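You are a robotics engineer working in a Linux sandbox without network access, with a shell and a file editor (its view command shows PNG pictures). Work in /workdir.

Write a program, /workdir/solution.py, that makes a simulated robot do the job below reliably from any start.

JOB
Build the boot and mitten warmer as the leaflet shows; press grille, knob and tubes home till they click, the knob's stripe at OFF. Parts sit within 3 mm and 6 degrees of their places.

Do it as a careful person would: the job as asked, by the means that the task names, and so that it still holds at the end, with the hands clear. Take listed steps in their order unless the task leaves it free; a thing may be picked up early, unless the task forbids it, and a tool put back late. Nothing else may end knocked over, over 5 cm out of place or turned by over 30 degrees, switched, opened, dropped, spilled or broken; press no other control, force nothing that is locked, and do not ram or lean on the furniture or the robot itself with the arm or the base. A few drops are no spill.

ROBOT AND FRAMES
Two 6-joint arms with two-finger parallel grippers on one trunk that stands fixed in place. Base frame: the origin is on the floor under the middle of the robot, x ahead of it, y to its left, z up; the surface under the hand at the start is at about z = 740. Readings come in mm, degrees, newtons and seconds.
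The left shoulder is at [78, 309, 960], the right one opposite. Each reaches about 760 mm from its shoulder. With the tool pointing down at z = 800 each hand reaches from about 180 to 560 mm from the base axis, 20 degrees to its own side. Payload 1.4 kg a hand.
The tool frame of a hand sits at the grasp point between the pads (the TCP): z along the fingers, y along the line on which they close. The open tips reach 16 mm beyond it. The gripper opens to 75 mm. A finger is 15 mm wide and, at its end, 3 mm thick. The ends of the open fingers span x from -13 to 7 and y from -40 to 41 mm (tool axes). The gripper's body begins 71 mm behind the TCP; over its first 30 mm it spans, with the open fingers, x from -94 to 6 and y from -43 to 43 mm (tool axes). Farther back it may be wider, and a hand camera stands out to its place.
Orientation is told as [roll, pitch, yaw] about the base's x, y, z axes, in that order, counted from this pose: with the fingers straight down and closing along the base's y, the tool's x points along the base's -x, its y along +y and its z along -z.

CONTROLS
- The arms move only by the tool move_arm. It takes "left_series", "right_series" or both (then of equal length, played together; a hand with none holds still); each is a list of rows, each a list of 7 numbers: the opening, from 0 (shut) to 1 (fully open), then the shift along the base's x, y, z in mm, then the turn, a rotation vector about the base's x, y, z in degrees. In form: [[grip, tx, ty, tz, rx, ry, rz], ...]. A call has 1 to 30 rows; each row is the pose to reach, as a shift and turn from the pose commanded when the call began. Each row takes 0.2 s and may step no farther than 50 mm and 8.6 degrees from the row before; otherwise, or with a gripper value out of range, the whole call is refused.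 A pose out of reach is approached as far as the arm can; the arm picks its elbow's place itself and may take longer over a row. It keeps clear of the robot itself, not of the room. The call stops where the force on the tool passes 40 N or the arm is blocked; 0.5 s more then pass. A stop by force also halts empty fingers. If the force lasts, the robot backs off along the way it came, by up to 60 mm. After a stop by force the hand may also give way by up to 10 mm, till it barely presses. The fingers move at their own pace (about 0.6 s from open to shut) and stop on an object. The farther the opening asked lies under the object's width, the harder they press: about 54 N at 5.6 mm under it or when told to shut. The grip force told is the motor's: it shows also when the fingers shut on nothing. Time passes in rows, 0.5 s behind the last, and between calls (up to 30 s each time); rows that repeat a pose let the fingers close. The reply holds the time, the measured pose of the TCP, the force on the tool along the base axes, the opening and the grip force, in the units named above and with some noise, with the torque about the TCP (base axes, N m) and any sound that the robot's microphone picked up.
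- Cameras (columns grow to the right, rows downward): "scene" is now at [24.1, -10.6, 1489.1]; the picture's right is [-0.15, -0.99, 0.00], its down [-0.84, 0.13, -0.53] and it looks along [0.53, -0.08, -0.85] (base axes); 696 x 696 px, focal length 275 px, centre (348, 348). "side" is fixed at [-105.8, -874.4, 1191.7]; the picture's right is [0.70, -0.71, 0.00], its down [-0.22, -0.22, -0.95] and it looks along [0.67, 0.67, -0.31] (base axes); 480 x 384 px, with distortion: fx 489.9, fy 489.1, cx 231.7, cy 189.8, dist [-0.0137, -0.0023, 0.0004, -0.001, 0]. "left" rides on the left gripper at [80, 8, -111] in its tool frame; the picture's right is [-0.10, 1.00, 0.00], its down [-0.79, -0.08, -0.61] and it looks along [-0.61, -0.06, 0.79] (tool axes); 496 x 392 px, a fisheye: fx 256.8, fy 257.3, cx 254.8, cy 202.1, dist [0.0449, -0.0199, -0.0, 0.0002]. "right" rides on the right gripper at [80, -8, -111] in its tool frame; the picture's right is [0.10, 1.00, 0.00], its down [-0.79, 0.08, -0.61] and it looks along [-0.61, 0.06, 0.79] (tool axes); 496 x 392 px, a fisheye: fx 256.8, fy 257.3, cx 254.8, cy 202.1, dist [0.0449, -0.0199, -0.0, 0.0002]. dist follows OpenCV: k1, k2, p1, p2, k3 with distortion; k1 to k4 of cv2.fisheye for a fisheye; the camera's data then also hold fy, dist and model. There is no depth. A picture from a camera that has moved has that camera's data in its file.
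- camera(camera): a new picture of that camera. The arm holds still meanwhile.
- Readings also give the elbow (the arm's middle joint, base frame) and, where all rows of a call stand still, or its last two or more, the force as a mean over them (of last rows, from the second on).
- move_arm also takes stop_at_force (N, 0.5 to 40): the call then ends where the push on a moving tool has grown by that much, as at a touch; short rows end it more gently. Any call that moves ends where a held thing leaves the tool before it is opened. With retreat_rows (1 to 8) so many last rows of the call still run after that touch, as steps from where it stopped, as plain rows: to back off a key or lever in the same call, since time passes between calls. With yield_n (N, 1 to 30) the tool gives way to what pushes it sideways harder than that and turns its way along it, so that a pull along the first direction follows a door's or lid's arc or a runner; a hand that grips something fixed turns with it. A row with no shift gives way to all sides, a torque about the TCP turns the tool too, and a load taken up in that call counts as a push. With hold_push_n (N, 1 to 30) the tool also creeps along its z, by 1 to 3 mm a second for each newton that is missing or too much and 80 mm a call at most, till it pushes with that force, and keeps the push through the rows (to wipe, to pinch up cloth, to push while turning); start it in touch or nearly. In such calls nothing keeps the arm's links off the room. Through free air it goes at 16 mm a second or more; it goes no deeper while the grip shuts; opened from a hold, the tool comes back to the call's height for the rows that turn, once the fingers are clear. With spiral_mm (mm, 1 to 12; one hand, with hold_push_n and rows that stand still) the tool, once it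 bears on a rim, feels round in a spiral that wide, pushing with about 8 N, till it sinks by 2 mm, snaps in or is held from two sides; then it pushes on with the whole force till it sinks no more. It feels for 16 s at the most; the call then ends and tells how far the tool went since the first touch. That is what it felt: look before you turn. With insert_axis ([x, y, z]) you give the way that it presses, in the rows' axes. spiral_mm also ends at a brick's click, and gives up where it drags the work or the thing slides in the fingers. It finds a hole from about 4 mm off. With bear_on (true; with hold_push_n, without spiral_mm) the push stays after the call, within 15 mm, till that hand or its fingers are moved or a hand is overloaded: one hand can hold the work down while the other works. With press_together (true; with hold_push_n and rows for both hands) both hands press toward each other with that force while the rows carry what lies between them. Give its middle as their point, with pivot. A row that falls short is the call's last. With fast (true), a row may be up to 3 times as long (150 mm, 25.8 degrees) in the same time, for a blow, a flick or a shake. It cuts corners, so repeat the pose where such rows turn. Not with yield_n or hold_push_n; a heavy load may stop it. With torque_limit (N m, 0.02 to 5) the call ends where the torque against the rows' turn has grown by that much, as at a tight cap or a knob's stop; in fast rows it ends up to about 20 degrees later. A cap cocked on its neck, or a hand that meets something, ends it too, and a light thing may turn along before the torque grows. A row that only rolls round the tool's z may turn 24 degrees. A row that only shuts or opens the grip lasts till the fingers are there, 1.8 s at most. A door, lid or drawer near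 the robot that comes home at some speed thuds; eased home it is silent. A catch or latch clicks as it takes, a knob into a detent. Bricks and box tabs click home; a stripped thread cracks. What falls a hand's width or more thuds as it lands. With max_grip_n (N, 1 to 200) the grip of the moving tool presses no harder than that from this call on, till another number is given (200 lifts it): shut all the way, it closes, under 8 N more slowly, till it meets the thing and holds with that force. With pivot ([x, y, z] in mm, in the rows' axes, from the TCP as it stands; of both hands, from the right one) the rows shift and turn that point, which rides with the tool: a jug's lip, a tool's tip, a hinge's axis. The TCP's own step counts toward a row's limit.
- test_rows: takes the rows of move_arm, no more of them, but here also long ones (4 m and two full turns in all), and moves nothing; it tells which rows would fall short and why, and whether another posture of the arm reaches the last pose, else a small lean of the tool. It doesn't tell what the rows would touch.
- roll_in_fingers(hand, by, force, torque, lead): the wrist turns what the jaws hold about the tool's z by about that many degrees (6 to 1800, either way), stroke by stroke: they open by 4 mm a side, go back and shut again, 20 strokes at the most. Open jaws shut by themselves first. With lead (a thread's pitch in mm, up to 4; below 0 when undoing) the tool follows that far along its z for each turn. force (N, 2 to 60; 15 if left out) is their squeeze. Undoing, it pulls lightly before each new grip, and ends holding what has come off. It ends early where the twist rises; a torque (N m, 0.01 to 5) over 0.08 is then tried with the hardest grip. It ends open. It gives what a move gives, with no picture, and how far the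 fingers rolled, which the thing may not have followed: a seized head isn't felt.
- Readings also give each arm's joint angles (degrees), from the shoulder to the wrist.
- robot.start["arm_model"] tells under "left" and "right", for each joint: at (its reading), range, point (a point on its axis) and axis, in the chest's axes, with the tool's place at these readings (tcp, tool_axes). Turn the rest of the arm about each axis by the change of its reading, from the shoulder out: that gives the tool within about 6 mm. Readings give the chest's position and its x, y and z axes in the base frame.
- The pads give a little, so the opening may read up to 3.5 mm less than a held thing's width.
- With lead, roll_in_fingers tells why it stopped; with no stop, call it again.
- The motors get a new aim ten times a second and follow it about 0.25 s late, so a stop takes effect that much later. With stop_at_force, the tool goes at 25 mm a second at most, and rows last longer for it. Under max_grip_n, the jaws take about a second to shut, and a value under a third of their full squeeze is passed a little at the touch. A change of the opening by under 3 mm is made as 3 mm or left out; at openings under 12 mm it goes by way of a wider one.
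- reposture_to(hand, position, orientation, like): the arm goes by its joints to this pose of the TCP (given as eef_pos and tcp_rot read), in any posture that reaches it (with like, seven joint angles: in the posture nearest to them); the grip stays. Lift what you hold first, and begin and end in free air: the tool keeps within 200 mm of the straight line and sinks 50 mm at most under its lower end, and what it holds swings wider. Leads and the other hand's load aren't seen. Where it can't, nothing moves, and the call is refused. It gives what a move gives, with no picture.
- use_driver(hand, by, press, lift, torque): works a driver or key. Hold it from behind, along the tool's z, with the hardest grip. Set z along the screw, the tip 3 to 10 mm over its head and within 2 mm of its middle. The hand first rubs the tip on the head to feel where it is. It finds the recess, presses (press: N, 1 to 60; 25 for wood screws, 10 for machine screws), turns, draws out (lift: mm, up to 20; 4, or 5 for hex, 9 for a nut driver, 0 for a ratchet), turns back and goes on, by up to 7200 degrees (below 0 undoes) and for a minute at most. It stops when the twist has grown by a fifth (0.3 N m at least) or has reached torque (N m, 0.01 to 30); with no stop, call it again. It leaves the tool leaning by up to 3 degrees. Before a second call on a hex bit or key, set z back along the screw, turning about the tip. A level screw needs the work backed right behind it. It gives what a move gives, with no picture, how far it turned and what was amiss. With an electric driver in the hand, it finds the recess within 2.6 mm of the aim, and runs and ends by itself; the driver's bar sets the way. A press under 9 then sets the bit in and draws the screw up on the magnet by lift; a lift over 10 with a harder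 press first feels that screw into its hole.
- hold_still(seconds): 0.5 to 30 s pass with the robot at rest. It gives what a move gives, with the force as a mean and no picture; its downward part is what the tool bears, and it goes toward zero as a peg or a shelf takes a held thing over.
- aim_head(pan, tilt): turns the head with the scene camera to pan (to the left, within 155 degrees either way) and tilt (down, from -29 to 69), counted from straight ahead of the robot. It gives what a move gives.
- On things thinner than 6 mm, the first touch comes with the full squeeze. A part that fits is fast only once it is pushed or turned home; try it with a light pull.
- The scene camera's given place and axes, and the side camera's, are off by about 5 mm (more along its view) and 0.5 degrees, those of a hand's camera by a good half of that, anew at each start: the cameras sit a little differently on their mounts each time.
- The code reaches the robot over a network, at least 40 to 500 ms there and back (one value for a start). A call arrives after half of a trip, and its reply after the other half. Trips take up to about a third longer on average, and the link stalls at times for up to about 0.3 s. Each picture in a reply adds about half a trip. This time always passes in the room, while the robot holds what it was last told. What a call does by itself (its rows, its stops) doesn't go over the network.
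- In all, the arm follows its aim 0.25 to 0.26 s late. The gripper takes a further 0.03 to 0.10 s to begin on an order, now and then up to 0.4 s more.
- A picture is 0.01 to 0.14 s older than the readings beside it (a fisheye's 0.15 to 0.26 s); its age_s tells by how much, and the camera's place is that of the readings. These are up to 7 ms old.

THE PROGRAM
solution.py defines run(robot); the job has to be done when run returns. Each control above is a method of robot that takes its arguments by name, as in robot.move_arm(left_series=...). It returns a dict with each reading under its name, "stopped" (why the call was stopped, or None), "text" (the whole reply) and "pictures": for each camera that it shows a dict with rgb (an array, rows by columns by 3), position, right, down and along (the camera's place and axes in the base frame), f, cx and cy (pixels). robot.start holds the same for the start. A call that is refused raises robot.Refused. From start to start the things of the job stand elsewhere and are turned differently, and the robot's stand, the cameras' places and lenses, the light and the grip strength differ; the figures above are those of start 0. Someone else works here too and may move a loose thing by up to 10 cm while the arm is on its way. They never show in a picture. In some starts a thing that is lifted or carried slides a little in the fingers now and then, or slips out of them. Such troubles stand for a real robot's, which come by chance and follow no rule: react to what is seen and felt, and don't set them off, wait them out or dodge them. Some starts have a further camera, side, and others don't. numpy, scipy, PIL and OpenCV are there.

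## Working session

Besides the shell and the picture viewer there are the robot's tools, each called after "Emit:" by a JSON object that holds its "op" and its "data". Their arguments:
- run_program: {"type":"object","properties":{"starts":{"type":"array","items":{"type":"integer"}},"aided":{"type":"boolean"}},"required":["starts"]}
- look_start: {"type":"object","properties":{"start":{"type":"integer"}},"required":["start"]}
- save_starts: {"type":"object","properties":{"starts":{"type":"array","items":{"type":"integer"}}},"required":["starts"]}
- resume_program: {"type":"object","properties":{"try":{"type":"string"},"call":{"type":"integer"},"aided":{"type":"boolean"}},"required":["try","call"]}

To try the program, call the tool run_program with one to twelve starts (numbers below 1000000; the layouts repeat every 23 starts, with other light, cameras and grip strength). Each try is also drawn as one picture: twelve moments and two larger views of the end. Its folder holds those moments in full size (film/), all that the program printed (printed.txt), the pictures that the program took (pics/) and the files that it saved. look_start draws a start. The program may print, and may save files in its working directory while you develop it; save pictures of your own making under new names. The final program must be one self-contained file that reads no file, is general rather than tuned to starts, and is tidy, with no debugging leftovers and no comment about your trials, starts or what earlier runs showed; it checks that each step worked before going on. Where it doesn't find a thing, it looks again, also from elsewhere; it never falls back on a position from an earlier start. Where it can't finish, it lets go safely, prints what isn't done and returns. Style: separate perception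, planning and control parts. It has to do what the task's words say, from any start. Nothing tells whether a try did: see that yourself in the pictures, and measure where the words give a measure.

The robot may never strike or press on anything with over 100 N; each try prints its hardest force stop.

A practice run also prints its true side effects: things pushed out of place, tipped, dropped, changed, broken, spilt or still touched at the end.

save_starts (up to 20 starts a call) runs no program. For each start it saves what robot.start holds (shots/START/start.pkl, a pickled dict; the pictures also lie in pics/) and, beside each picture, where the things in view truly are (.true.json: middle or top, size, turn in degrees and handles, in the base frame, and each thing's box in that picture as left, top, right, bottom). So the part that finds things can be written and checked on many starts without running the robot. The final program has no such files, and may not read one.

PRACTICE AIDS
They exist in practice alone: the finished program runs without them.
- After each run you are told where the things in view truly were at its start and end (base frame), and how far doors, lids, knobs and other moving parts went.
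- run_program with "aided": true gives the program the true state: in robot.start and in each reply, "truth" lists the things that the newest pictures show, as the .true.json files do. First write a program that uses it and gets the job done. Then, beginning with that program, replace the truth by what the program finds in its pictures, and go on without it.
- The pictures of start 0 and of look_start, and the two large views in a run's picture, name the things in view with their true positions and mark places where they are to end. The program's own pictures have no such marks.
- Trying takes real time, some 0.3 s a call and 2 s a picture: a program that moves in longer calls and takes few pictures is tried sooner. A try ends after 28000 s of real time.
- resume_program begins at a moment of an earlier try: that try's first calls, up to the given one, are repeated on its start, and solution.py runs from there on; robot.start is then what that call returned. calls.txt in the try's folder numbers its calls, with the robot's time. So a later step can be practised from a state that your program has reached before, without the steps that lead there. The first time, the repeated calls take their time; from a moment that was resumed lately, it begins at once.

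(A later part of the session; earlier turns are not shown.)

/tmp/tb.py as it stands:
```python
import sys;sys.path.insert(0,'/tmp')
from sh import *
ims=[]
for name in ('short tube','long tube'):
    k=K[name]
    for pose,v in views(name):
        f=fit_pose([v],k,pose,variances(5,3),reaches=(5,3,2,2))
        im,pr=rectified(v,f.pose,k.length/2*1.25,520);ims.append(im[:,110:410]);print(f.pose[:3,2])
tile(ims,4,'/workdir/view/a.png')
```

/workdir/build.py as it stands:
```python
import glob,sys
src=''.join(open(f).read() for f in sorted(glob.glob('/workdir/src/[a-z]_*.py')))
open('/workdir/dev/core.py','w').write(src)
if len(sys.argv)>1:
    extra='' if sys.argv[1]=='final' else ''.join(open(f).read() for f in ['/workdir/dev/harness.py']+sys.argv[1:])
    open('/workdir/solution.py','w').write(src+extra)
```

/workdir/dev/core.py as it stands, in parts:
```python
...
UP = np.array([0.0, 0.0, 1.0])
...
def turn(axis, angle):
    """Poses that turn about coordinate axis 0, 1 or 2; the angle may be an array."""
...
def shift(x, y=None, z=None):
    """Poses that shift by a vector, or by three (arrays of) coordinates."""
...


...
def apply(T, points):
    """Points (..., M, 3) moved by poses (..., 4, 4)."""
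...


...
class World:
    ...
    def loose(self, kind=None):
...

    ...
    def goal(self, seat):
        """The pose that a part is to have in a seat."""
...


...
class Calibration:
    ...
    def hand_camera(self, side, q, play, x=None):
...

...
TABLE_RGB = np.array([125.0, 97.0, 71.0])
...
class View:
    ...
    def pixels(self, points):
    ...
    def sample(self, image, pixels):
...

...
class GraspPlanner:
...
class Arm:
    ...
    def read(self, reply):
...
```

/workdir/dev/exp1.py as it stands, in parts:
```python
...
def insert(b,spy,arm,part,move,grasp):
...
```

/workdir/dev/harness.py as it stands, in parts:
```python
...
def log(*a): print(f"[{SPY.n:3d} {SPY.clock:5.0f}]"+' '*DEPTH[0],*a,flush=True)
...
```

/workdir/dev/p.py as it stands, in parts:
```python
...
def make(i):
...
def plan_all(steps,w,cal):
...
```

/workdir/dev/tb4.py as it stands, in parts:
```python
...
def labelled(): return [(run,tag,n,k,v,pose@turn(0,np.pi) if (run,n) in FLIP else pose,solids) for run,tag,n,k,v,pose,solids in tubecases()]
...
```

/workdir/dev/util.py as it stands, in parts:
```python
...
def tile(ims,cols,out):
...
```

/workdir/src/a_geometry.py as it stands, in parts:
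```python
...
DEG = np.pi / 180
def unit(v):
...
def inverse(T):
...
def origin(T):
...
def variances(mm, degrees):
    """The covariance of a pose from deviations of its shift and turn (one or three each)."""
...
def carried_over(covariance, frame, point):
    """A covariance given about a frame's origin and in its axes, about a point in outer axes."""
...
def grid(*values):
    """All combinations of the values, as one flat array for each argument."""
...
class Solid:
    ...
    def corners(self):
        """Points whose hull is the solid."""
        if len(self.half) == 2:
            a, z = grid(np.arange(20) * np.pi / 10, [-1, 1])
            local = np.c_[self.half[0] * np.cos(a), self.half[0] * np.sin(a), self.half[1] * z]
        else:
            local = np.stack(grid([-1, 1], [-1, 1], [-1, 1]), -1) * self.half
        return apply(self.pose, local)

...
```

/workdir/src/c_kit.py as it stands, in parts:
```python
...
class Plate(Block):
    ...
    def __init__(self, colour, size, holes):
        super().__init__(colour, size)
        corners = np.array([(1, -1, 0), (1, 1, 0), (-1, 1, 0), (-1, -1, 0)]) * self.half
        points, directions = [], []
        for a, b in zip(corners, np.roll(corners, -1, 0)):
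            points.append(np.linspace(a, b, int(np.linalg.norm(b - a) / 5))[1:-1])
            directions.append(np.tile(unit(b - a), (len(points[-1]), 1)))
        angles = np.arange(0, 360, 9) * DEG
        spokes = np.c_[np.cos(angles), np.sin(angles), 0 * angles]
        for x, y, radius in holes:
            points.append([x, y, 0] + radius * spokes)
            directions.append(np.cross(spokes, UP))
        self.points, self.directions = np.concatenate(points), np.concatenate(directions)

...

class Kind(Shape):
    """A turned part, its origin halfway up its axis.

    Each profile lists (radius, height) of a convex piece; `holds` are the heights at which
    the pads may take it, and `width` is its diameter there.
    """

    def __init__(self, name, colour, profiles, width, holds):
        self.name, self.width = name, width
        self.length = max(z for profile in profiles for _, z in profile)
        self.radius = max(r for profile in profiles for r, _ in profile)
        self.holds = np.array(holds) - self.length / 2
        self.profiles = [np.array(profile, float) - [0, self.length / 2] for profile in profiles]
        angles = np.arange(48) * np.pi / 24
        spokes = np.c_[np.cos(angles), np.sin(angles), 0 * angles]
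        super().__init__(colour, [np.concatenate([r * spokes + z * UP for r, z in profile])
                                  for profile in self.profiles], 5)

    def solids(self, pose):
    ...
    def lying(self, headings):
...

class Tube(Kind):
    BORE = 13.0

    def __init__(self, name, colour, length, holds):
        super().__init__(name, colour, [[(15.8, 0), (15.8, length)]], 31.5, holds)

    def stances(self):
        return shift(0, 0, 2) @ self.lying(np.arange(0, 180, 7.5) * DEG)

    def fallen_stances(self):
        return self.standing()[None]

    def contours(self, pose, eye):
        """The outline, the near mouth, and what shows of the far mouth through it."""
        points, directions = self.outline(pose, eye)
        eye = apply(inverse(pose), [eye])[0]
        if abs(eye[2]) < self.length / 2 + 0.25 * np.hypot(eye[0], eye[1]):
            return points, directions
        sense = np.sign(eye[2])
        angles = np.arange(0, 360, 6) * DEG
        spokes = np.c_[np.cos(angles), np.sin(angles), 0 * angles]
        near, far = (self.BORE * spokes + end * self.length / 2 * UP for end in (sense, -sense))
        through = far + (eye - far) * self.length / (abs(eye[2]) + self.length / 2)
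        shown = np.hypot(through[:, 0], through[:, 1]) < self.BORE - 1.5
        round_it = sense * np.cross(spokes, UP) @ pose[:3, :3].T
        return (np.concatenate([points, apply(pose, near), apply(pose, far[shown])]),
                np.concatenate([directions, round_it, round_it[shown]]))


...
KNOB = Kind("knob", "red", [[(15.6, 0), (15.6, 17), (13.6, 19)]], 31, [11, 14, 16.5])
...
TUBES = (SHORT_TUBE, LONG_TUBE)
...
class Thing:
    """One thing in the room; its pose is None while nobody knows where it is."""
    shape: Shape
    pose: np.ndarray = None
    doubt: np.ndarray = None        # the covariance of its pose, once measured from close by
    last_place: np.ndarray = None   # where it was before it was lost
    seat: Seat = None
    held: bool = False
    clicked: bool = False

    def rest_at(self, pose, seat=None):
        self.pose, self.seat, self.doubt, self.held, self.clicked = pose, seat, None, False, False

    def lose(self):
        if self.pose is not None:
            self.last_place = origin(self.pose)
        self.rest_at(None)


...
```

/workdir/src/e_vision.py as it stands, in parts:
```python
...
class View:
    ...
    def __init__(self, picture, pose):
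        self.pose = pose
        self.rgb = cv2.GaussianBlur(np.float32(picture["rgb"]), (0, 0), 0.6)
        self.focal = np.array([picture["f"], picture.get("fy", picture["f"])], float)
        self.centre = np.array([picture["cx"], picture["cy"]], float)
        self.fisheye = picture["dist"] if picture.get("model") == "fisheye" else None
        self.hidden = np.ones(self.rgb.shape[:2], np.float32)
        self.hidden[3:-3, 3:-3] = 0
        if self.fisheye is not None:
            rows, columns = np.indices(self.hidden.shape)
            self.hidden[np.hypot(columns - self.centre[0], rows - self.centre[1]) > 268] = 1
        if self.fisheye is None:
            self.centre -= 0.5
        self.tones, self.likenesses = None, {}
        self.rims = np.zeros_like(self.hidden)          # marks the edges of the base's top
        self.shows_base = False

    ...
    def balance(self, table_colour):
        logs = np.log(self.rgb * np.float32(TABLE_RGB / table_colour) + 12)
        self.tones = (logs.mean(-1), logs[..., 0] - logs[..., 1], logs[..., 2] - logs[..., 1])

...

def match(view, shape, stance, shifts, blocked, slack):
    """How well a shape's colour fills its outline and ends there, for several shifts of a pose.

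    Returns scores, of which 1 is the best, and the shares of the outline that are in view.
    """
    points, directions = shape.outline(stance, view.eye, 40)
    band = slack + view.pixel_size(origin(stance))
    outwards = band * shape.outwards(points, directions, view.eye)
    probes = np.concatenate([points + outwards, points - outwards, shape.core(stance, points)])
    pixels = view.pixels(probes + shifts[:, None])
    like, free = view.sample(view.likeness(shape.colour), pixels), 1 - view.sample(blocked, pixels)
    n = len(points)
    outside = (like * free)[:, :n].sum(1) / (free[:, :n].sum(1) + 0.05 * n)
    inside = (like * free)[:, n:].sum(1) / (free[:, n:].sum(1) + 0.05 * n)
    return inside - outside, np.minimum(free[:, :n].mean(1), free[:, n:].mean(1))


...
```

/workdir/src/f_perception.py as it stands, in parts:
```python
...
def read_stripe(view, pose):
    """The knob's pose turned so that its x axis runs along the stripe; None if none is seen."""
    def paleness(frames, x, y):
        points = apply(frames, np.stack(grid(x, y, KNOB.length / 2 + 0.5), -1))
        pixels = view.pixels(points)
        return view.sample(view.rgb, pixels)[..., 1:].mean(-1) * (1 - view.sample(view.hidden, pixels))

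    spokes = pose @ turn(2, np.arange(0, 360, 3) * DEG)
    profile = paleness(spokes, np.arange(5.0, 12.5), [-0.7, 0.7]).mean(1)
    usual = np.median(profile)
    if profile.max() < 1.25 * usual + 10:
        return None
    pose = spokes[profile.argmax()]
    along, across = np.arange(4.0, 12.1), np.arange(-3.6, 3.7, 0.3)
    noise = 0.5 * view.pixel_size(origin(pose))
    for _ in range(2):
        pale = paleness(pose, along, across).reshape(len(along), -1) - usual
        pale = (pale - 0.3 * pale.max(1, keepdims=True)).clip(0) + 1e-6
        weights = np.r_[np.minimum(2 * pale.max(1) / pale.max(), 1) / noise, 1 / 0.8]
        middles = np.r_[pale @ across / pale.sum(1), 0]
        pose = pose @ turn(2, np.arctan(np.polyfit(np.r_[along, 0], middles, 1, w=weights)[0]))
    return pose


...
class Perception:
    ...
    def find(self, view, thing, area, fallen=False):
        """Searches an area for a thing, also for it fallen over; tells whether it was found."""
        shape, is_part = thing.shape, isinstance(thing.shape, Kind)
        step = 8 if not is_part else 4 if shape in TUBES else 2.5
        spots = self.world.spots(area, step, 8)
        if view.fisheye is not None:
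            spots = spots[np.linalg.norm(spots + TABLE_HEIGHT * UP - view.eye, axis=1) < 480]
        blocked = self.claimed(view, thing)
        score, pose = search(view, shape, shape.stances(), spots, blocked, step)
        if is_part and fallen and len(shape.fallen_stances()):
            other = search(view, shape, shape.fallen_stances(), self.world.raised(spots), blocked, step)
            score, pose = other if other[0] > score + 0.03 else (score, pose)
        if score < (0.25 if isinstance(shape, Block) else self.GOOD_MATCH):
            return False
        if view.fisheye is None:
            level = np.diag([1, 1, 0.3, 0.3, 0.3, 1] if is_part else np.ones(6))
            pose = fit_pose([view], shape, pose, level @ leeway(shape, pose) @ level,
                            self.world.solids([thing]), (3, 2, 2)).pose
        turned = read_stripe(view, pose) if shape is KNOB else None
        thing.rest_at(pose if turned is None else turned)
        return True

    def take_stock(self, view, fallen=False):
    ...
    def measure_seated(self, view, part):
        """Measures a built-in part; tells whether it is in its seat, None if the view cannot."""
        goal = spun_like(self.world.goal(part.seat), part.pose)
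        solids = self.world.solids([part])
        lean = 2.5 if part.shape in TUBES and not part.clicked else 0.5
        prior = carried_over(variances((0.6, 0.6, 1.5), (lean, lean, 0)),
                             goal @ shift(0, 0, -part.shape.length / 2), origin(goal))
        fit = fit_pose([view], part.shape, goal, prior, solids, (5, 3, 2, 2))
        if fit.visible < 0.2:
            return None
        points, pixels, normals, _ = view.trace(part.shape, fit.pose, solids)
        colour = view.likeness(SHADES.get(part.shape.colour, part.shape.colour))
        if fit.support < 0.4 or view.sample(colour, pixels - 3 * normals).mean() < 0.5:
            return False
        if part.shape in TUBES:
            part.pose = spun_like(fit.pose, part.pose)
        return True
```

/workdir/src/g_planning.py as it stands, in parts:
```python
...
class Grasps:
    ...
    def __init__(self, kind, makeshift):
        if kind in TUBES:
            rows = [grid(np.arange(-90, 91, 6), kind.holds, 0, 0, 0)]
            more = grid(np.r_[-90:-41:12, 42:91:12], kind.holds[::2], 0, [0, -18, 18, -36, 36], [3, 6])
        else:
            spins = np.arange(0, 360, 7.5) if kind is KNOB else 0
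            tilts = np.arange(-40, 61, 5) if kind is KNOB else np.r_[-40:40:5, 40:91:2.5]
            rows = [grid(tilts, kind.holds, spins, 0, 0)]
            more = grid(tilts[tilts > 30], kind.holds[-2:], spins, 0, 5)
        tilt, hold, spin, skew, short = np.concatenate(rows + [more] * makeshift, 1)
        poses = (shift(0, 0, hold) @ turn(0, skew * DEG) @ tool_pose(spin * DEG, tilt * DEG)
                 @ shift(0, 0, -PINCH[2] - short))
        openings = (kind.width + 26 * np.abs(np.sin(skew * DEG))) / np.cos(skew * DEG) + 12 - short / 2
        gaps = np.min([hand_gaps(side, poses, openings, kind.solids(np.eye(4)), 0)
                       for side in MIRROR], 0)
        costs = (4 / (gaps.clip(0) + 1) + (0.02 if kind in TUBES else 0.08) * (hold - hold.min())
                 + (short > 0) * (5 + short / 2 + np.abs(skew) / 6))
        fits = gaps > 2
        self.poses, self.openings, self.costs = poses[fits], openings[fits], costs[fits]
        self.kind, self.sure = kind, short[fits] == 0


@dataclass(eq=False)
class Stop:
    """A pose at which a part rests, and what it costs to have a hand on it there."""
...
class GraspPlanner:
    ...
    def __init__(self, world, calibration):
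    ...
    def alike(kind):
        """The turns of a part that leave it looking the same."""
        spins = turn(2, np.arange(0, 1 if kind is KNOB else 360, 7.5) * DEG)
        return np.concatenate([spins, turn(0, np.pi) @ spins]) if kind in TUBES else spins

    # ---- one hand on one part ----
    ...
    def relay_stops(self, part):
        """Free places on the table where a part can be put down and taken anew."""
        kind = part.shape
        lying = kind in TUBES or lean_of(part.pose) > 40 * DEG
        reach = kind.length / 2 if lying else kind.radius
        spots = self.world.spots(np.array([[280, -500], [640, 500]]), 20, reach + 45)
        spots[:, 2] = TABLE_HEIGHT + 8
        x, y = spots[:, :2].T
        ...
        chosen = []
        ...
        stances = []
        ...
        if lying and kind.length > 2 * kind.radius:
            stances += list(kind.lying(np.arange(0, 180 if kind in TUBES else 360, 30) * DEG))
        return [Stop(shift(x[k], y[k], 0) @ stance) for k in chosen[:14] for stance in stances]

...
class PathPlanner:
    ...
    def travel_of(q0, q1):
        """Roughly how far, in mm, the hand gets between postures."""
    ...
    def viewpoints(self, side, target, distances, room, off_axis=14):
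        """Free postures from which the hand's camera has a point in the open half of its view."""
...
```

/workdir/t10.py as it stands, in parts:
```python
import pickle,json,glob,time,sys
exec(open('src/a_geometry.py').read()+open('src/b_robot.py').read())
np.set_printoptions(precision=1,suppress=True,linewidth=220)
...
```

```bash
cd /workdir && cat > dev/tb6.py <<'EOF'
import sys;sys.path.insert(0,'/workdir/dev')
from tb4 import *
A=np.arange(48)*np.pi/24;SP=np.c_[np.cos(A),np.sin(A),0*A]
def end(v,k,pose,ca=1.5,cb=3.3,R=15.7,SIG=1.6,NEAR=14,N0=.05,N1=2.0,FILL=2.5,PS=.6,PR=.6,PG=.6,show=None,CH=0):
    foot=pose@shift(0,0,-k.length/2)
    rings=lambda prof:np.concatenate([r*SP+z*UP for r,z in prof])
    square,cut=rings([(R,0),(R,NEAR+14)]),rings([(R-ca,0),(R,cb),(R,NEAR+14)])
    u=v.pixels(apply(foot,square));lo=np.floor(u.min(0)-12);size=(np.ceil(u.max(0)+12)-lo).astype(int)
    pix=lo+np.stack(np.meshgrid(np.arange(size[0]),np.arange(size[1])),-1)
    b=v.rgb*np.float32(TABLE_RGB/v.tc);C=v.sample(b[...,0]-b[...,2] if CH==0 else b[...,0]-b[...,2]*CH,pix);free=v.sample(v.hidden,pix)<.01
    a0,a1=v.pixels(apply(foot,[[0,0,0],[0,0,NEAR]]));near=(pix-a1)@(a1-a0)<0;cen=(pix-a0)/30
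    def mask(P,d):
        im=np.zeros(size[::-1]*6,np.uint8);cv2.fillConvexPoly(im,cv2.convexHull(np.int32(np.round(((v.pixels(apply(foot,P))+d-lo)*6+2.5)*16))),255,8,4)
        return cv2.GaussianBlur(cv2.resize(np.float32(im)/255,tuple(size),interpolation=cv2.INTER_AREA),(0,0),SIG)
    d=np.zeros(2)
    for it in range(4):
        m0,m1=mask(square,d),mask(cut,d);m=(m0+m1)/2
        def fill(w):
            w=np.float32(w*free);return cv2.GaussianBlur(C*w,(0,0),FILL)/(cv2.GaussianBlur(w,(0,0),FILL)+1e-6)
        bg,fg=fill(m0<.03),fill(m1>.97);con=bg-fg
        band=(m0>.03)&(m1<.97)&near&free&(con>8)
        if band.sum()<60: return 0,9
        r=((bg-C)/np.maximum(con,8)-m)[band];gy,gx=np.gradient(m)
        J=np.stack([m1-m0,-gx,-gy,np.hypot(gx,gy),SIG*cv2.Laplacian(m,-1),-(gx*cen[...,0]+gy*cen[...,1]),-(gy*cen[...,0]-gx*cen[...,1])],-1)[band]
        w0=1/(N0**2+(N1/con[band])**2)/3;x=np.zeros(7);pri=np.diag(np.array([2,3,3,PG,.3,PS,PR])**-2.)
        for j in range(4):
            w=w0/(1+(r-J@x)**2*w0*1.5);H=J.T@(w[:,None]*J)+pri;x=np.linalg.solve(H,J.T@(w*r))
        d=d+x[1:3]
    return x[0],np.sqrt(np.linalg.inv(H)[0,0])
def evaluate(C,verbose=False,**kw):
    rows=[];D=[]
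    for run,tag,n,k,v,pose,solids in C:
        f,tp=end(v,k,pose,**kw),end(v,k,pose@turn(0,np.pi),**kw)
        D.append((tag=='far',f[0],f[1],tp[0],tp[1]))
        rows.append(f"{run} {n} {tag[0]} {k.name[0]} foot {f[0]:5.2f}±{f[1]:.2f} top {tp[0]:5.2f}±{tp[1]:.2f}"+(' XX' if f[0]<tp[0] else '   '))
    if verbose:
        for i in range(0,len(rows),3): print(' | '.join(rows[i:i+3]))
    D=np.array(D);out=''
    for far in (1,0):
        E=D[D[:,0]==far];diff=E[:,1]-E[:,3]
        out+=f" {'far' if far else 'close'}: foot {E[:,1].mean():.2f}±{E[:,1].std():.2f} top {E[:,3].mean():.2f}±{E[:,3].std():.2f} diff {diff.mean():.2f}±{diff.std():.2f} ({diff.mean()/diff.std():.2f}) wrong {(diff<0).sum()}"
    print(kw,out,flush=True)
if __name__=='__main__':
    C=labelled();t=time.time();evaluate(C,True);print(time.time()-t)
EOF
python dev/tb6.py
```

```text
23 15 f s foot  0.64±0.18 top -0.49±0.23    | 23 17 c s foot  0.32±0.08 top -0.49±0.08    | 23 19 c s foot  0.28±0.10 top -0.33±0.13   
23 21 f s foot  0.24±0.27 top -0.43±0.17    | 23 23 c s foot  0.36±0.07 top -0.29±0.07    | 23 25 c s foot  0.54±0.07 top -0.33±0.07   
23 27 f l foot  0.24±0.19 top  0.06±0.14    | 23 29 c l foot  0.19±0.08 top -0.59±0.07    | 23 31 c l foot  0.20±0.08 top -0.26±0.08   
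23 33 f l foot  0.79±0.24 top -0.84±0.18    | 23 35 c l foot  0.47±0.08 top -0.10±0.06    | 23 37 c l foot  0.32±0.09 top -0.06±0.07   
24 15 f s foot  1.14±0.25 top -0.63±0.18    | 24 17 c s foot  0.46±0.07 top -0.39±0.07    | 24 19 c s foot  0.39±0.06 top -0.38±0.07   
24 21 f s foot -0.52±0.25 top -0.28±0.26 XX | 24 23 c s foot  0.63±0.12 top -0.38±0.08    | 24 25 c s foot  0.41±0.11 top -0.37±0.08   
24 27 f l foot  0.16±0.19 top -0.17±0.18    | 24 29 c l foot  0.42±0.08 top -0.18±0.06    | 24 31 c l foot  0.32±0.08 top -0.33±0.06   
24 33 f l foot  0.13±0.27 top  0.09±0.17    | 24 35 c l foot  0.14±0.09 top -0.30±0.06    | 24 37 c l foot -0.10±0.09 top -0.33±0.07   
25 16 f s foot  0.58±0.17 top -0.08±0.22    | 25 18 c s foot  0.59±0.09 top -0.32±0.08    | 25 20 c s foot  0.23±0.07 top -0.27±0.08   
25 22 f l foot  0.34±0.17 top  0.13±0.28    | 25 25 c l foot  0.04±0.07 top -0.13±0.08    | 25 27 c l foot  0.26±0.08 top -0.30±0.10   
25 29 f s foot  0.52±0.15 top -0.25±0.16    | 25 32 c s foot  0.28±0.06 top -0.15±0.08    | 25 34 c s foot  0.43±0.06 top -0.48±0.06   
25 36 f l foot -0.11±0.18 top -0.29±0.16    | 25 38 c l foot  0.43±0.11 top -0.45±0.06    | 25 40 c l foot  0.51±0.10 top -0.43±0.06   
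32 17 f s foot  0.67±0.18 top -0.00±0.24    | 32 19 c s foot  0.35±0.08 top -0.38±0.11    | 32 21 c s foot  0.19±0.07 top -0.13±0.11   
32 23 f s foot  1.80±0.23 top  0.03±0.21    | 32 25 c s foot  0.95±0.09 top -0.52±0.08    | 32 27 c s foot  0.30±0.07 top -0.50±0.09   
32 29 f l foot  0.51±0.20 top -0.43±0.17    | 32 31 c l foot  0.11±0.08 top -0.23±0.08    | 32 33 c l foot  0.24±0.07 top -0.50±0.06   
32 35 f l foot  0.42±0.16 top -0.46±0.17    | 32 37 c l foot  0.14±0.07 top -0.25±0.07    | 32 39 c l foot  0.18±0.06 top -0.18±0.06   
34 19 f s foot  0.49±0.20 top -0.68±0.17    | 34 21 c s foot  0.36±0.06 top -0.43±0.07    | 34 23 c s foot  0.44±0.06 top -0.48±0.06   
34 25 f s foot  0.52±0.22 top -0.17±0.18    | 34 27 c s foot  0.50±0.09 top -0.45±0.10    | 34 29 c s foot  0.28±0.07 top -0.48±0.07   
34 31 f l foot  0.57±0.19 top -0.22±0.17    | 34 33 c l foot  0.25±0.07 top -0.42±0.06    | 34 35 c l foot  0.21±0.07 top -0.44±0.06   
34 37 f l foot  0.57±0.26 top -0.42±0.17    | 34 39 c l foot  0.26±0.07 top -0.42±0.07    | 34 41 c l foot  0.35±0.07 top -0.43±0.07   
39 21 f s foot  0.63±0.25 top -0.61±0.17    | 39 23 c s foot  0.55±0.15 top -0.45±0.10    | 39 25 c s foot  0.93±0.11 top -0.35±0.14   
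39 27 f s foot -0.66±0.25 top -0.60±0.16 XX | 39 29 c s foot  0.67±0.12 top -0.46±0.08    | 39 31 c s foot  0.71±0.11 top -0.57±0.07   
39 33 f l foot  0.05±0.22 top -0.97±0.32    | 39 35 c l foot  0.34±0.10 top -0.42±0.11    | 39 37 c l foot  0.65±0.18 top -0.41±0.13   
39 39 f l foot  0.14±0.18 top -0.47±0.13    | 39 41 c l foot  0.59±0.08 top -0.35±0.07    | 39 43 c l foot -0.01±0.08 top -0.31±0.07   
{}  far: foot 0.41±0.48 top -0.34±0.29 diff 0.75±0.54 (1.40) wrong 2 close: foot 0.37±0.21 top -0.36±0.12 diff 0.73±0.28 (2.61) wrong 0
0.578815221786499
```

```bash
cd /workdir && cat > dev/tb7.py <<'EOF'
import sys;sys.path.insert(0,'/workdir/dev')
from tb6 import *
C=labelled()
for kw in [{},dict(ca=1.2,cb=3),dict(ca=1.5,cb=4),dict(ca=1.2,cb=4),dict(ca=1,cb=5),dict(SIG=1.3),dict(SIG=1.9),dict(NEAR=10),dict(NEAR=20),dict(NEAR=28),dict(N0=.03),dict(N0=.1),dict(N1=1),dict(N1=4),dict(FILL=1.5),dict(FILL=4),dict(PS=.2),dict(PS=2),dict(PR=.2),dict(PR=2),dict(PG=.2),dict(PG=2),dict(CH=.8),dict(CH=1.2),dict(R=15.5),dict(R=15.9)]:
    evaluate(C,**kw)
EOF
python dev/tb7.py
```

```text
{}  far: foot 0.41±0.48 top -0.34±0.29 diff 0.75±0.54 (1.40) wrong 2 close: foot 0.37±0.21 top -0.36±0.12 diff 0.73±0.28 (2.61) wrong 0
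{'ca': 1.2, 'cb': 3}  far: foot 0.62±0.61 top -0.31±0.34 diff 0.93±0.67 (1.38) wrong 2 close: foot 0.53±0.27 top -0.34±0.15 diff 0.87±0.34 (2.58) wrong 0
{'ca': 1.5, 'cb': 4}  far: foot 0.33±0.45 top -0.35±0.25 diff 0.69±0.49 (1.41) wrong 2 close: foot 0.29±0.20 top -0.36±0.11 diff 0.65±0.25 (2.59) wrong 0
{'ca': 1.2, 'cb': 4}  far: foot 0.47±0.52 top -0.34±0.28 diff 0.81±0.57 (1.43) wrong 2 close: foot 0.39±0.23 top -0.35±0.13 diff 0.75±0.29 (2.57) wrong 0
{'ca': 1, 'cb': 5}  far: foot 0.48±0.56 top -0.33±0.29 diff 0.82±0.59 (1.38) wrong 2 close: foot 0.39±0.26 top -0.35±0.14 diff 0.74±0.31 (2.35) wrong 0
{'SIG': 1.3}  far: foot 0.34±0.40 top -0.27±0.21 diff 0.61±0.43 (1.40) wrong 2 close: foot 0.31±0.17 top -0.29±0.10 diff 0.60±0.24 (2.54) wrong 0
{'SIG': 1.9}  far: foot 0.47±0.55 top -0.40±0.33 diff 0.88±0.62 (1.42) wrong 2 close: foot 0.42±0.26 top -0.40±0.14 diff 0.82±0.33 (2.50) wrong 0
{'NEAR': 10}  far: foot 0.41±0.44 top -0.35±0.28 diff 0.76±0.49 (1.54) wrong 1 close: foot 0.38±0.21 top -0.36±0.12 diff 0.74±0.28 (2.67) wrong 0
{'NEAR': 20}  far: foot 0.42±0.52 top -0.33±0.30 diff 0.76±0.58 (1.29) wrong 2 close: foot 0.36±0.21 top -0.36±0.12 diff 0.72±0.27 (2.65) wrong 0
{'NEAR': 28}  far: foot 0.43±0.56 top -0.31±0.30 diff 0.75±0.62 (1.19) wrong 2 close: foot 0.34±0.20 top -0.36±0.13 diff 0.70±0.27 (2.59) wrong 0
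{'N0': 0.03}  far: foot 0.42±0.46 top -0.35±0.27 diff 0.76±0.52 (1.47) wrong 2 close: foot 0.37±0.20 top -0.36±0.12 diff 0.74±0.27 (2.68) wrong 0
{'N0': 0.1}  far: foot 0.40±0.51 top -0.32±0.30 diff 0.71±0.56 (1.28) wrong 2 close: foot 0.37±0.23 top -0.35±0.12 diff 0.72±0.30 (2.42) wrong 0
{'N1': 1}  far: foot 0.40±0.51 top -0.34±0.29 diff 0.74±0.56 (1.31) wrong 2 close: foot 0.35±0.22 top -0.36±0.13 diff 0.70±0.28 (2.54) wrong 0
{'N1': 4}  far: foot 0.42±0.49 top -0.34±0.28 diff 0.76±0.53 (1.43) wrong 1 close: foot 0.39±0.22 top -0.36±0.12 diff 0.75±0.29 (2.55) wrong 0
{'FILL': 1.5}  far: foot 0.39±0.49 top -0.34±0.27 diff 0.72±0.54 (1.35) wrong 2 close: foot 0.36±0.21 top -0.36±0.12 diff 0.73±0.29 (2.52) wrong 0
{'FILL': 4}  far: foot 0.46±0.44 top -0.31±0.30 diff 0.77±0.52 (1.47) wrong 2 close: foot 0.37±0.20 top -0.33±0.14 diff 0.70±0.28 (2.52) wrong 0
{'PS': 0.2}  far: foot 0.41±0.50 top -0.34±0.28 diff 0.75±0.55 (1.36) wrong 2 close: foot 0.37±0.21 top -0.35±0.13 diff 0.72±0.28 (2.55) wrong 0
{'PS': 2}  far: foot 0.43±0.46 top -0.33±0.29 diff 0.76±0.51 (1.49) wrong 1 close: foot 0.36±0.21 top -0.37±0.13 diff 0.72±0.28 (2.59) wrong 0
{'PR': 0.2}  far: foot 0.41±0.46 top -0.35±0.28 diff 0.76±0.52 (1.46) wrong 1 close: foot 0.36±0.22 top -0.36±0.12 diff 0.73±0.28 (2.61) wrong 0
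{'PR': 2}  far: foot 0.40±0.50 top -0.34±0.27 diff 0.74±0.53 (1.38) wrong 2 close: foot 0.37±0.21 top -0.36±0.12 diff 0.73±0.28 (2.59) wrong 0
{'PG': 0.2}  far: foot 0.45±0.47 top -0.32±0.30 diff 0.77±0.53 (1.46) wrong 1 close: foot 0.38±0.22 top -0.35±0.12 diff 0.73±0.28 (2.62) wrong 0
{'PG': 2}  far: foot 0.39±0.50 top -0.34±0.29 diff 0.73±0.56 (1.31) wrong 2 close: foot 0.36±0.22 top -0.36±0.13 diff 0.72±0.29 (2.51) wrong 0
{'CH': 0.8}  far: foot 0.52±0.49 top -0.43±0.29 diff 0.95±0.67 (1.41) wrong 1 close: foot 0.35±0.21 top -0.45±0.15 diff 0.80±0.30 (2.68) wrong 0
{'CH': 1.2}  far: foot 0.34±0.44 top -0.25±0.30 diff 0.59±0.49 (1.22) wrong 3 close: foot 0.37±0.19 top -0.27±0.13 diff 0.64±0.26 (2.47) wrong 1
{'R': 15.5}  far: foot 0.38±0.51 top -0.40±0.27 diff 0.78±0.53 (1.46) wrong 2 close: foot 0.33±0.23 top -0.39±0.12 diff 0.72±0.29 (2.45) wrong 0
{'R': 15.9}  far: foot 0.44±0.43 top -0.27±0.27 diff 0.72±0.50 (1.42) wrong 1 close: foot 0.39±0.20 top -0.32±0.12 diff 0.70±0.26 (2.66) wrong 0
```

```bash
cd /workdir && python - <<'EOF'
import re
def sub(f,a,b,n=1):
    s=open(f).read();assert s.count(a)>=1,(f,a);assert n==0 or s.count(a)==n,(f,a,s.count(a));open(f,'w').write(s.replace(a,b))
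# kit
f='src/c_kit.py'
sub(f,'''class Tube(Kind):
    BORE = 13.0
''','''class Tube(Kind):
    """Its ends look alike but for a small chamfer at the foot, and only the foot clicks."""

    BORE = 13.0
    SQUARE_END = ((15.7, 0), (15.7, 24))
    FOOT = ((14.2, 0), (15.7, 3.3), (15.7, 24))
''')
sub(f,'''class Kind(Shape):''','''def turned_points(profile):
    """Points on rings about the z axis, one ring for each (radius, height)."""
    return np.concatenate([r * spokes(48) + z * UP for r, z in profile])


class Kind(Shape):''')
sub(f,'''        angles = np.arange(48) * np.pi / 24
        spokes = np.c_[np.cos(angles), np.sin(angles), 0 * angles]
        super().__init__(colour, [np.concatenate([r * spokes + z * UP for r, z in profile])
                                  for profile in self.profiles], 5)
''','''        super().__init__(colour, [turned_points(profile) for profile in self.profiles], 5)
''')
sub(f,'''        angles = np.arange(0, 360, 9) * DEG
        spokes = np.c_[np.cos(angles), np.sin(angles), 0 * angles]
        for x, y, radius in holes:
            points.append([x, y, 0] + radius * spokes)
            directions.append(np.cross(spokes, UP))
''','''        for x, y, radius in holes:
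            points.append([x, y, 0] + radius * spokes(40))
            directions.append(np.cross(spokes(40), UP))
''')
sub(f,'''        angles = np.arange(0, 360, 6) * DEG
        spokes = np.c_[np.cos(angles), np.sin(angles), 0 * angles]
        near, far = (self.BORE * spokes + end * self.length / 2 * UP for end in (sense, -sense))
''','''        near, far = (self.BORE * spokes(60) + end * self.length / 2 * UP for end in (sense, -sense))
''')
sub(f,'sense * np.cross(spokes, UP)','sense * np.cross(spokes(60), UP)')
sub(f,'''    clicked: bool = False

''','''    clicked: bool = False
    foot_odds: float = 0.0          # log odds that a tube's foot is where its pose has it

''')
sub(f,'''    def lose(self):
''','''    def weigh_ends(self, evidence):
        """Adds to the odds for a tube's foot, and turns its pose round if they go against it."""
        self.foot_odds += evidence
        if self.foot_odds < 0:
            self.pose, self.foot_odds = self.pose @ turn(0, np.pi), -self.foot_odds

    def lose(self):
''')
f='src/a_geometry.py'
sub(f,'''@dataclass
class Solid:''','''def spokes(count):
    """Unit vectors, evenly spaced round the z axis."""
    return turn(2, np.arange(count) * 2 * np.pi / count)[:, :3, 0]


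@dataclass
class Solid:''')
sub(f,'''            a, z = grid(np.arange(20) * np.pi / 10, [-1, 1])
            local = np.c_[self.half[0] * np.cos(a), self.half[0] * np.sin(a), self.half[1] * z]
''','''            local = np.concatenate([self.half[0] * spokes(20) + self.half[1] * end * UP
                                    for end in (-1, 1)])
''')
f='src/e_vision.py'
sub(f,"self.tones, self.likenesses = None, {}","self.tones, self.warmth, self.likenesses = None, None, {}")
sub(f,'''        logs = np.log(self.rgb * np.float32(TABLE_RGB / table_colour) + 12)
''','''        balanced = self.rgb * np.float32(TABLE_RGB / table_colour)
        self.warmth = balanced[..., 0] - balanced[..., 2]
        logs = np.log(balanced + 12)
''')
sub(f,'''def match(view,''','''def silhouette(pixels, size, blur):
    """An image of the hull of some pixels, blurred as the camera would."""
    fine = np.zeros(size[::-1] * 6, np.uint8)
    cv2.fillConvexPoly(fine, cv2.convexHull(np.int32(16 * (6 * pixels + 2.5))), 1, cv2.LINE_8, 4)
    image = cv2.resize(np.float32(fine), tuple(size), interpolation=cv2.INTER_AREA)
    return cv2.GaussianBlur(image, (0, 0), blur)


def measure_chamfer(view, end):
    """How chamfered a tube's end is, from -0.5 for square to 0.5 for a foot, and its variance.

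    The tube, which is less warm in colour than the wood behind it, runs along the pose's z.
    """
    def filled_in(where):
        weights = np.float32(where & free)
        return (cv2.GaussianBlur(warmth * weights, (0, 0), 2.5)
                / (cv2.GaussianBlur(weights, (0, 0), 2.5) + 1e-6))

    hulls = [view.pixels(apply(end, turned_points(p))) for p in (Tube.SQUARE_END, Tube.FOOT)]
    corner = np.floor(hulls[0].min(0) - 12)
    size = (hulls[0].max(0) + 12 - corner).astype(int)
    pixels = corner + np.moveaxis(np.indices(size[::-1])[::-1], 0, -1)
    warmth, free = view.sample(view.warmth, pixels), view.sample(view.hidden, pixels) < 0.01
    tip, back = view.pixels(apply(end, [0 * UP, 10 * UP]))
    trust = np.diag(np.array([2, 3, 3, 0.4, 0.4]) ** -2)
    for _ in range(4):
        square, foot = (silhouette(hull - corner, size, 1.6) for hull in hulls)
        behind = filled_in(square < 0.03)
        contrast = behind - filled_in(foot > 0.97)
        band = (square > 0.03) & (foot < 0.97) & free & (contrast > 8)
        band &= (pixels - back) @ (back - tip) < 0
        if band.sum() < 60:
            return 0.0, 9.0
        model, contrast = (square + foot) / 2, contrast[band]
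        misses = (behind - warmth)[band] / contrast - model[band]
        down, right = np.gradient(model)
        slopes = np.stack([foot - square, -right, -down, np.hypot(right, down),
                           cv2.Laplacian(model, -1)], -1)[band]
        step, noise = np.zeros(5), 0.03 ** 2 + (2 / contrast) ** 2
        for _ in range(4):
            weights = 1 / (3 * noise + 1.5 * (misses - slopes @ step) ** 2)
            information = slopes.T @ (weights[:, None] * slopes) + trust
            step = np.linalg.solve(information, slopes.T @ (weights * misses))
        hulls = [hull + step[1:3] for hull in hulls]
    return step[0], np.linalg.inv(information)[0, 0]


def foot_evidence(view, tube, pose):
    """The log odds, by one view, that a tube's foot is where its pose has it."""
    ends = pose @ turn(0, [0, np.pi]) @ shift(0, 0, -tube.length / 2)
    (foot, foot_variance), (top, top_variance) = (measure_chamfer(view, end) for end in ends)
    return 1.4 * np.clip(foot - top, -0.9, 0.9) / (0.05 + 3 * (foot_variance + top_variance))


def match(view,''')
f='src/f_perception.py'
sub(f,'''    spokes = pose @ turn(2, np.arange(0, 360, 3) * DEG)
    profile = paleness(spokes,''','''    guesses = pose @ turn(2, np.arange(0, 360, 3) * DEG)
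    profile = paleness(guesses,''')
sub(f,"pose = spokes[profile.argmax()]","pose = guesses[profile.argmax()]")
sub(f,'''        thing.rest_at(pose if turned is None else turned)
''','''        thing.rest_at(pose if turned is None else turned)
        thing.foot_odds = 0.0
''')
sub(f,'''        lean = 2.5 if part.shape in TUBES and not part.clicked else 0.5
        prior = carried_over(variances((0.6, 0.6, 1.5), (lean, lean, 0)),
''','''        lean = 2.5 if part.shape in TUBES and not part.clicked else 0.5
        prior = carried_over(variances((0.6, 0.6, 0.3 if part.clicked else 1.0), (lean, lean, 0)),
''')
f='src/g_planning.py'
sub(f,'''        fits = gaps > 2
        self.poses, self.openings, self.costs = poses[fits], openings[fits], costs[fits]
        self.kind, self.sure = kind, short[fits] == 0
''','''        flips = turn(0, [0, np.pi] if kind in TUBES else [0])
        self.kind, self.poses = kind, (flips[:, None] @ poses[gaps > 2]).reshape(-1, 4, 4)
        self.openings, self.costs, self.sure = (np.tile(values[gaps > 2], len(flips))
                                                for values in (openings, costs, short == 0))
''')
sub(f,'''        spins = turn(2, np.arange(0, 1 if kind is KNOB else 360, 7.5) * DEG)
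        return np.concatenate([spins, turn(0, np.pi) @ spins]) if kind in TUBES else spins
''','''        return turn(2, np.arange(0, 1 if kind is KNOB else 360, 7.5) * DEG)
''')
sub(f,"kind.lying(np.arange(0, 180 if kind in TUBES else 360, 30) * DEG)","kind.lying(np.arange(0, 360, 30) * DEG)")
s=open(f).read()
s+='''
    def side_view(self, side, tube, near, unlike):
        """A posture with a close view of both ends of a tube from the side; or None."""
        target = origin(tube.pose)
        q = np.concatenate([self.viewpoints(side, target, (135, 150, 165, 180, 200, 230), 16, angle)
                            for angle in (14, 27)])
        if not len(q):
            return None
        cameras = self.calibration.hand_camera(side, q, 0)
        way = origin(cameras) - target
        ends = apply(inverse(cameras) @ tube.pose, np.outer([-1, 1], UP) * (tube.shape.length / 2 + 6))
        off_middle = np.abs(np.arctan2(ends[..., 1], ends[..., 2]) / DEG + 20.5).max(1)
        costs = (np.linalg.norm(way, axis=1) + 100 * (1 - unit(way)[:, 2])
                 + 100 * np.abs(unit(way) @ tube.pose[:3, 2]) + 0.05 * self.travel_of(q, near)
                 + 40 * (off_middle - 18).clip(0))
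        for other in unlike:
            costs += 100 * np.exp(-(self.travel_of(q, other) / 100) ** 2)
        return q[costs.argmin()]
'''
open(f,'w').write(s)
EOF
cat dev/p.py; cat dev/hf.py | head -30; cat dev/util.py
```

```text
import sys; sys.path.insert(0,'/workdir/dev')
from util import *
def make(i):
    steps=leaflet_steps();w=World(steps);cal=Calibration()
    for t in truth(i):
        s,T=tshape(t)
        th=[x for x in [w.base]+w.fixtures+w.parts if x.shape is s and x.pose is None][0];th.pose=T
    return steps,w,cal
def desc(T): return f"{180-lean_of(T)/DEG:.0f}"
def plan_all(steps,w,cal):
    P=GraspPlanner(w,cal);line=[]
    for step in steps:
        seats=list(step)
        while seats:
            parts=[p for p in w.loose(seats[0].kind) if p.pose is not None]
            if not parts: line.append('MISSING');break
            s=parts[0].shape.name[:3]+':';c=None
            for n in range(6):
                m=P.next_move(parts,seats)
                if m is None: m=P.clearing_move(parts[0]);s+='[clear]'
                if m is None: break
                c=c or m.cost
                s+=f"{m.side[0].upper()}{'' if m.sure else '*'}{desc(m.start@m.grasp)}>{desc(m.goal@m.grasp)}"+('' if m.seat else ',');m.part.pose=m.goal
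                if m.seat: break
            if m is None or not m.seat: s+='FAIL';st=seats[0];p=parts[0];p.pose=w.goal(st)
            else: st=m.seat;p=m.part
            p.seat=st;seats.remove(st)
            if st.clicks and P.pressing_move(p) is None: s+='NOPRESS'
            if c is None or c>6 or 'NOPRESS' in s or 'FAIL' in s: line.append(s+f"({c or 0:.0f})")
    return ' '.join(line)
if __name__=='__main__':
  for i in map(int,sys.argv[1:]):
    t0=time.time();r=plan_all(*make(i));print(i,f'{time.time()-t0:.0f}s',r,flush=True)
import sys;sys.path.insert(0,'/workdir/dev')
from util import *
np.set_printoptions(precision=1)
K={k.name:k for k in (IMPELLER,GRILLE,SHORT_TUBE,LONG_TUBE,KNOB,CARTRIDGE,MITTEN,BOOT)}
def mkview(d):
    v=View.__new__(View);v.__dict__.update(d);v.rgb=np.float32(v.rgb);v.hidden=np.float32(v.hidden);v.rims=np.float32(v.rims);v.balance(v.tc);return v
def cases(kind,names):
    for f in sorted(glob.glob('/workdir/cases/*.pkl')):
        for c in pickle.load(open(f,'rb')):
            if c[0]==kind and any(n in c[2] for n in names): yield (os.path.basename(f)[:-4],)+c[1:]
def pic(v,k,poses,half=62,S=2):
    im=canvas(v,S)
    for T,col in zip(poses,((0,0,255),(0,255,0))): dots(im,v,k.contours(T,v.eye)[0],col,S)
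    P=k.outline(poses[-1],v.eye)[0];u=v.pixels(P);c=((u.min(0)+u.max(0))/2).astype(int).clip(0,[495,391])
    return cv2.copyMakeBorder(im,half*S,half*S,half*S,half*S,0)[c[1]*S:(c[1]+2*half)*S,c[0]*S:(c[0]+2*half)*S][::-1,::-1].copy()
if __name__=='__main__':
    ims=[];t=time.time()
    for run,n,name,d,pose,tool in cases('held',sys.argv[1:]):
        v=mkview(d);k=K[name]
        prior=carried_over(variances((6,.6,6),(.7,5,.7)),tool@shift(PINCH),origin(pose))
        f=fit_widely([v],k,pose,prior);g=inverse(tool)@f.pose
        print(len(ims),run,n,name,'sup %.2f'%f.support,'in tool',origin(g),'axis %.1f %.1f'%(np.degrees(np.arctan2(g[0,2],-g[2,2])),np.degrees(g[1,2])),'sd',np.sqrt(np.diag(f.covariance))*[1,1,1,57,57,57])
        im=pic(v,k,[pose,f.pose]);cv2.putText(im,str(len(ims)),(3,14),0,.5,(0,255,255));ims.append(im)
    print(time.time()-t);tile(ims,6,'/workdir/view/a.png')
import sys,os,pickle,json,glob,time
sys.path.insert(0,'/workdir/dev')
from core import *
np.set_printoptions(precision=2,suppress=True,linewidth=220)
def truth(i):
    th={}
    for f in glob.glob(f'/workdir/shots/{i}/pics/*.true.json'):
        for t in json.load(open(f))['things']: th[(t['name'],tuple(t['centre']))]=t
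    return list(th.values())
def tpose(t):
    T=shift(t['centre'])@turn(2,t['yaw']*DEG)
    return T@turn(0,t["tilt"]*DEG) if t['tilt'] else T
def told(c):
    T=shift(c['position']);T[:3,:3]=Rotation.from_matrix(np.array([c['right'],c['down'],c['along']]).T).as_matrix();return T
def rq(r,side): return np.radians(np.array(r[side+'_joint angles'])[[0,1,3,4,5,6]])
def start(i): return pickle.load(open(f'/workdir/shots/{i}/start.pkl','rb'))
def oldlog(f):
    log=pickle.load(open(f,'rb'));last=None;out=[];prev=None
    for kind,side,p,R,r in log:
        if kind in('move','start'): prev=last;last=r
        else: out.append((side,r['pictures'][side],last,prev))
    return out
def canvas(view,S=2,gamma=.75):
    im=(255*(np.clip(view.rgb,0,255)/255.)**gamma).astype(np.uint8)[:,:,::-1].copy()
    return cv2.resize(im,None,fx=S,fy=S,interpolation=cv2.INTER_CUBIC)
def dots(im,view,P,col,S=2,r=0):
    for u in view.pixels(P):
        if abs(u).max()<3000: cv2.circle(im,tuple(int(v) for v in np.round((u+.5)*S-.5)),r,col,-1)
def tile(ims,cols,out):
    h=max(i.shape[0] for i in ims);w=max(i.shape[1] for i in ims)
    S=np.zeros((h*((len(ims)+cols-1)//cols),w*cols,3),np.uint8)
    for k,i in enumerate(ims): S[k//cols*h:k//cols*h+i.shape[0],k%cols*w:k%cols*w+i.shape[1]]=i
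    cv2.imwrite(out,S)
SH={'fan impeller':IMPELLER,'fan grille':GRILLE,'timer knob':KNOB,'charcoal cartridge':CARTRIDGE,'short air tube':SHORT_TUBE,'long air tube':LONG_TUBE,'mitten nozzle':MITTEN,'boot nozzle':BOOT,'blower base':BASE,'tube board':TUBE_BOARD,'nozzle rack':NOZZLE_RACK}
def tshape(t):
    s=SH[t['name']];T=tpose(t)
    if isinstance(s,Block): T[2,3]=s.top
    return s,T
def calls(run):
    f=open(f'/workdir/runs/{run}/calls.pkl','rb');out=[]
    while True:
        try: out.append(pickle.load(f))
        except EOFError: return out
class Stub:
    def camera(s,camera): return s.reply
def replay(run,until=10**9):
    """yields n, builder, camera name, view for all pictures of a run (base and calibration only)"""
    C=calls(run);r=Stub();r.start=C[0][2];b=Builder(r)
    for n,(name,kw,rep) in enumerate(C[1:until],1):
        if name=='camera':
            r.reply=rep;v=b.eyes.look(kw['camera']);yield n,b,kw['camera'],v
        else:
            for s in MIRROR:
                if s+'_series' in kw: b.arms[s].read(rep)
def crop(v,P,half,S=6):
    u=v.pixels(np.array(P,float));x,y=int(u[0]),int(u[1])
    return lambda im: cv2.copyMakeBorder(im,half*S,half*S,half*S,half*S,0)[y*S:(y+2*half)*S,x*S:(x+2*half)*S][::-1,::-1]
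```

```bash
cd /workdir && python build.py && cat > dev/tb8.py <<'EOF'
import sys;sys.path.insert(0,'/workdir/dev')
from tb4 import *
C=labelled();e=np.array([foot_evidence(v,k,pose) for run,tag,n,k,v,pose,solids in C]);print(e.round(1).reshape(-1,3).T)
EOF
python dev/tb8.py
python - <<'EOF'
s=open('/workdir/dev/p.py').read()
s=s.replace("def make(i):","def make(i,flip=False):").replace("th.pose=T\n","th.pose=T@turn(0,np.pi) if flip and s in TUBES else T\n")
s=s.replace("def plan_all(steps,w,cal):\n    P=GraspPlanner(w,cal);line=[]\n    for step in steps:\n        seats=list(step)\n","def plan_all(steps,w,cal,only=None):\n    P=GraspPlanner(w,cal);line=[]\n    for step in steps:\n        seats=list(step)\n        if only and seats[0].kind not in only:\n            for st in seats:\n                p=w.loose(st.kind)[0];p.pose=w.goal(st);p.seat=st\n            continue\n")
s=s.replace("  for i in map(int,sys.argv[1:]):\n    t0=time.time();r=plan_all(*make(i));print(i,f'{time.time()-t0:.0f}s',r,flush=True)","  T='T' in sys.argv\n  for i in map(int,[a for a in sys.argv[1:] if a!='T']):\n   for flip in (0,1)[:1+T]:\n    t0=time.time();r=plan_all(*make(i,flip),only=TUBES if T else None);print(i,flip,f'{time.time()-t0:.0f}s',r,flush=True)")
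open('/workdir/dev/p.py','w').write(s)
EOF
export OMP_NUM_THREADS=1 OPENBLAS_NUM_THREADS=1
(timeout 560 python dev/p.py T 0 1 2 3 4 5 6 7 8 9 10 11 > /tmp/p1.txt 2>&1 &) ; timeout 560 python dev/p.py T 12 13 14 15 16 17 18 19 20 21 22 > /tmp/p2.txt 2>&1; cat /tmp/p1.txt /tmp/p2.txt
```

```text
[[ 7.4  4.5  1.9  5.5  6.1 -0.5  3.7  0.3  5.   3.4  8.8  1.1  5.   5.3  7.6  9.   7.8  5.5  7.3  6.   7.6  3.1  4.4  3.4]
 [17.8 13.4 18.4 11.1 18.1 13.2 12.9  9.1 18.2  3.5 10.9 17.1 11.9 17.4  7.1  8.4 19.6 16.3 14.  14.9 14.6 16.  12.8 19. ]
 [ 8.7 19.4  9.1  7.8 17.5 11.3 14.8  2.7 10.9  9.7 21.5 17.8 13.9 13.6 18.4  8.  21.5 15.8 15.8 17.7 10.4 18.2  8.4  3.4]]
0 0 11s sho:L40>42(6) sho:L15>0,R48>42(14) lon:L24>66(9)
0 1 17s sho:L33>42,R48>42(11) sho:L15>0,R48>42(14) lon:L29>36,R48>42(10)
1 0 12s sho:L24>24,R48>42(12) sho:L*7>0,L48>42(19) lon:L6>6,R48>42(11)
1 1 10s sho:L24>24,L48>42(12) sho:L*8>0,R48>42(19)
2 0 6s sho:L8>0,R48>42(10) lon:L19>24,R36>54(10)
2 1 8s lon:L28>36,R48>42(10) lon:L19>24,R42>48(10)
3 0 13s sho:L0>0,R48>42(10) lon:L12>12,R48>42(10) lon:L48>48,L36>54(14)
3 1 4s sho:L30>30,R48>42(11)
4 0 13s sho:L0>0,L48>42(10) sho:L8>0,R48>42(11) lon:L8>0,R48>42(10)
4 1 5s lon:L0>0,R48>42(10)
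5 0 7s sho:L14>12,R48>42(12) lon:L31>36,R48>42(11)
5 1 7s sho:L14>12,R48>42(12) lon:L18>18,R48>42(10)
6 0 9s sho:L25>66(9) sho:L0>0,R48>42(10) lon:L0>0,L36>54(12)
6 1 5s sho:L0>0,R48>42(10) lon:L19>66(7)
7 0 7s sho:L30>60(6) sho:L24>66(7) lon:L0>0,L48>42(10)
7 1 8s sho:L0>0,R48>42(10) lon:L8>6,L48>42(10)
8 0 9s lon:L29>36,R48>42(10) lon:L25>24,L48>42(12)
8 1 2s sho:L24>66(8)
9 0 6s sho:R52>48(6) sho:L12>12,R48>42(11) lon:L19>18,R48>42(11)
9 1 9s sho:L12>0,R48>42(10) sho:L12>12,R48>42(11) lon:L19>18,R48>42(11)
10 0 4s sho:L12>12,R48>42(11)
10 1 1s sho:L14>66(7)
11 0 13s sho:L0>0,L36>54(11) sho:L0>0,R36>54(11) lon:L48>48,R36>54(12)
11 1 4s sho:L36>54(7) sho:L24>66(7) lon:L37>54(7) lon:L48>48,R36>54(12)
12 0 15s sho:L0>0,L36>54(11) sho:L*22>0,L36>54(21) lon:L48>48,R36>54(13)
12 1 10s sho:L*22>0,L36>54(21) lon:L42>48,R36>54(11)
13 0 12s sho:L8>0,R48>42(11) sho:L30>30,R48>42(12) lon:L0>0,R48>42(11)
13 1 7s sho:L8>0,R48>42(11) lon:L0>0,R48>42(10)
14 0 10s sho:L0>0,L36>54(11) sho:L0>0,L36>54(11)
14 1 5s lon:L40>48,R48>42(11)
15 0 20s sho:L0>0,L48>42(10) sho:L43>42,R48>42(14) lon:L36>36,R48>42(11)
15 1 7s sho:L48>42(7) lon:L16>12,R48>42(10)
16 0 22s sho:L3>6,L36>54(10) sho:L*38>0,R48>42(27) lon:L54>54,R36>54(18)
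16 1 23s sho:L*38>0,R48>42(27) lon:L6>0,R48>42(9) lon:L54>54,R36>54(18)
17 0 10s sho:L54>48(9) sho:L30>30,L36>54(12) lon:L18>72(10)
17 1 4s lon:L42>42,R36>54(12)
18 0 21s sho:L15>0,L48>42(14) lon:L0>0,L48>42(11)
18 1 24s sho:L15>0,L48>42(14) sho:L0>0,L48>42(11) lon:L6>0,L48>42(10)
19 0 13s lon:L48>48,R48>42(14)
19 1 7s sho:L33>42,R48>42(11) lon:L54>36(6) lon:L35>42,R48>42(10)
20 0 4s sho:L48>48,L36>54(12)
20 1 14s sho:L8>72(10) lon:L6>0,R48>42(9) lon:L48>48,L36>54(12)
21 0 10s sho:L8>0,R48>42(10) lon:L*23>0,R48>42(20)
21 1 10s sho:L33>42,R48>42(10) lon:L*22>0,R48>42(20)
22 0 11s sho:L0>0,L48>42(10) lon:L6>6,L48>36(11)
22 1 9s sho:L12>18,L48>42(11) lon:L18>24,L42>48(11)
```

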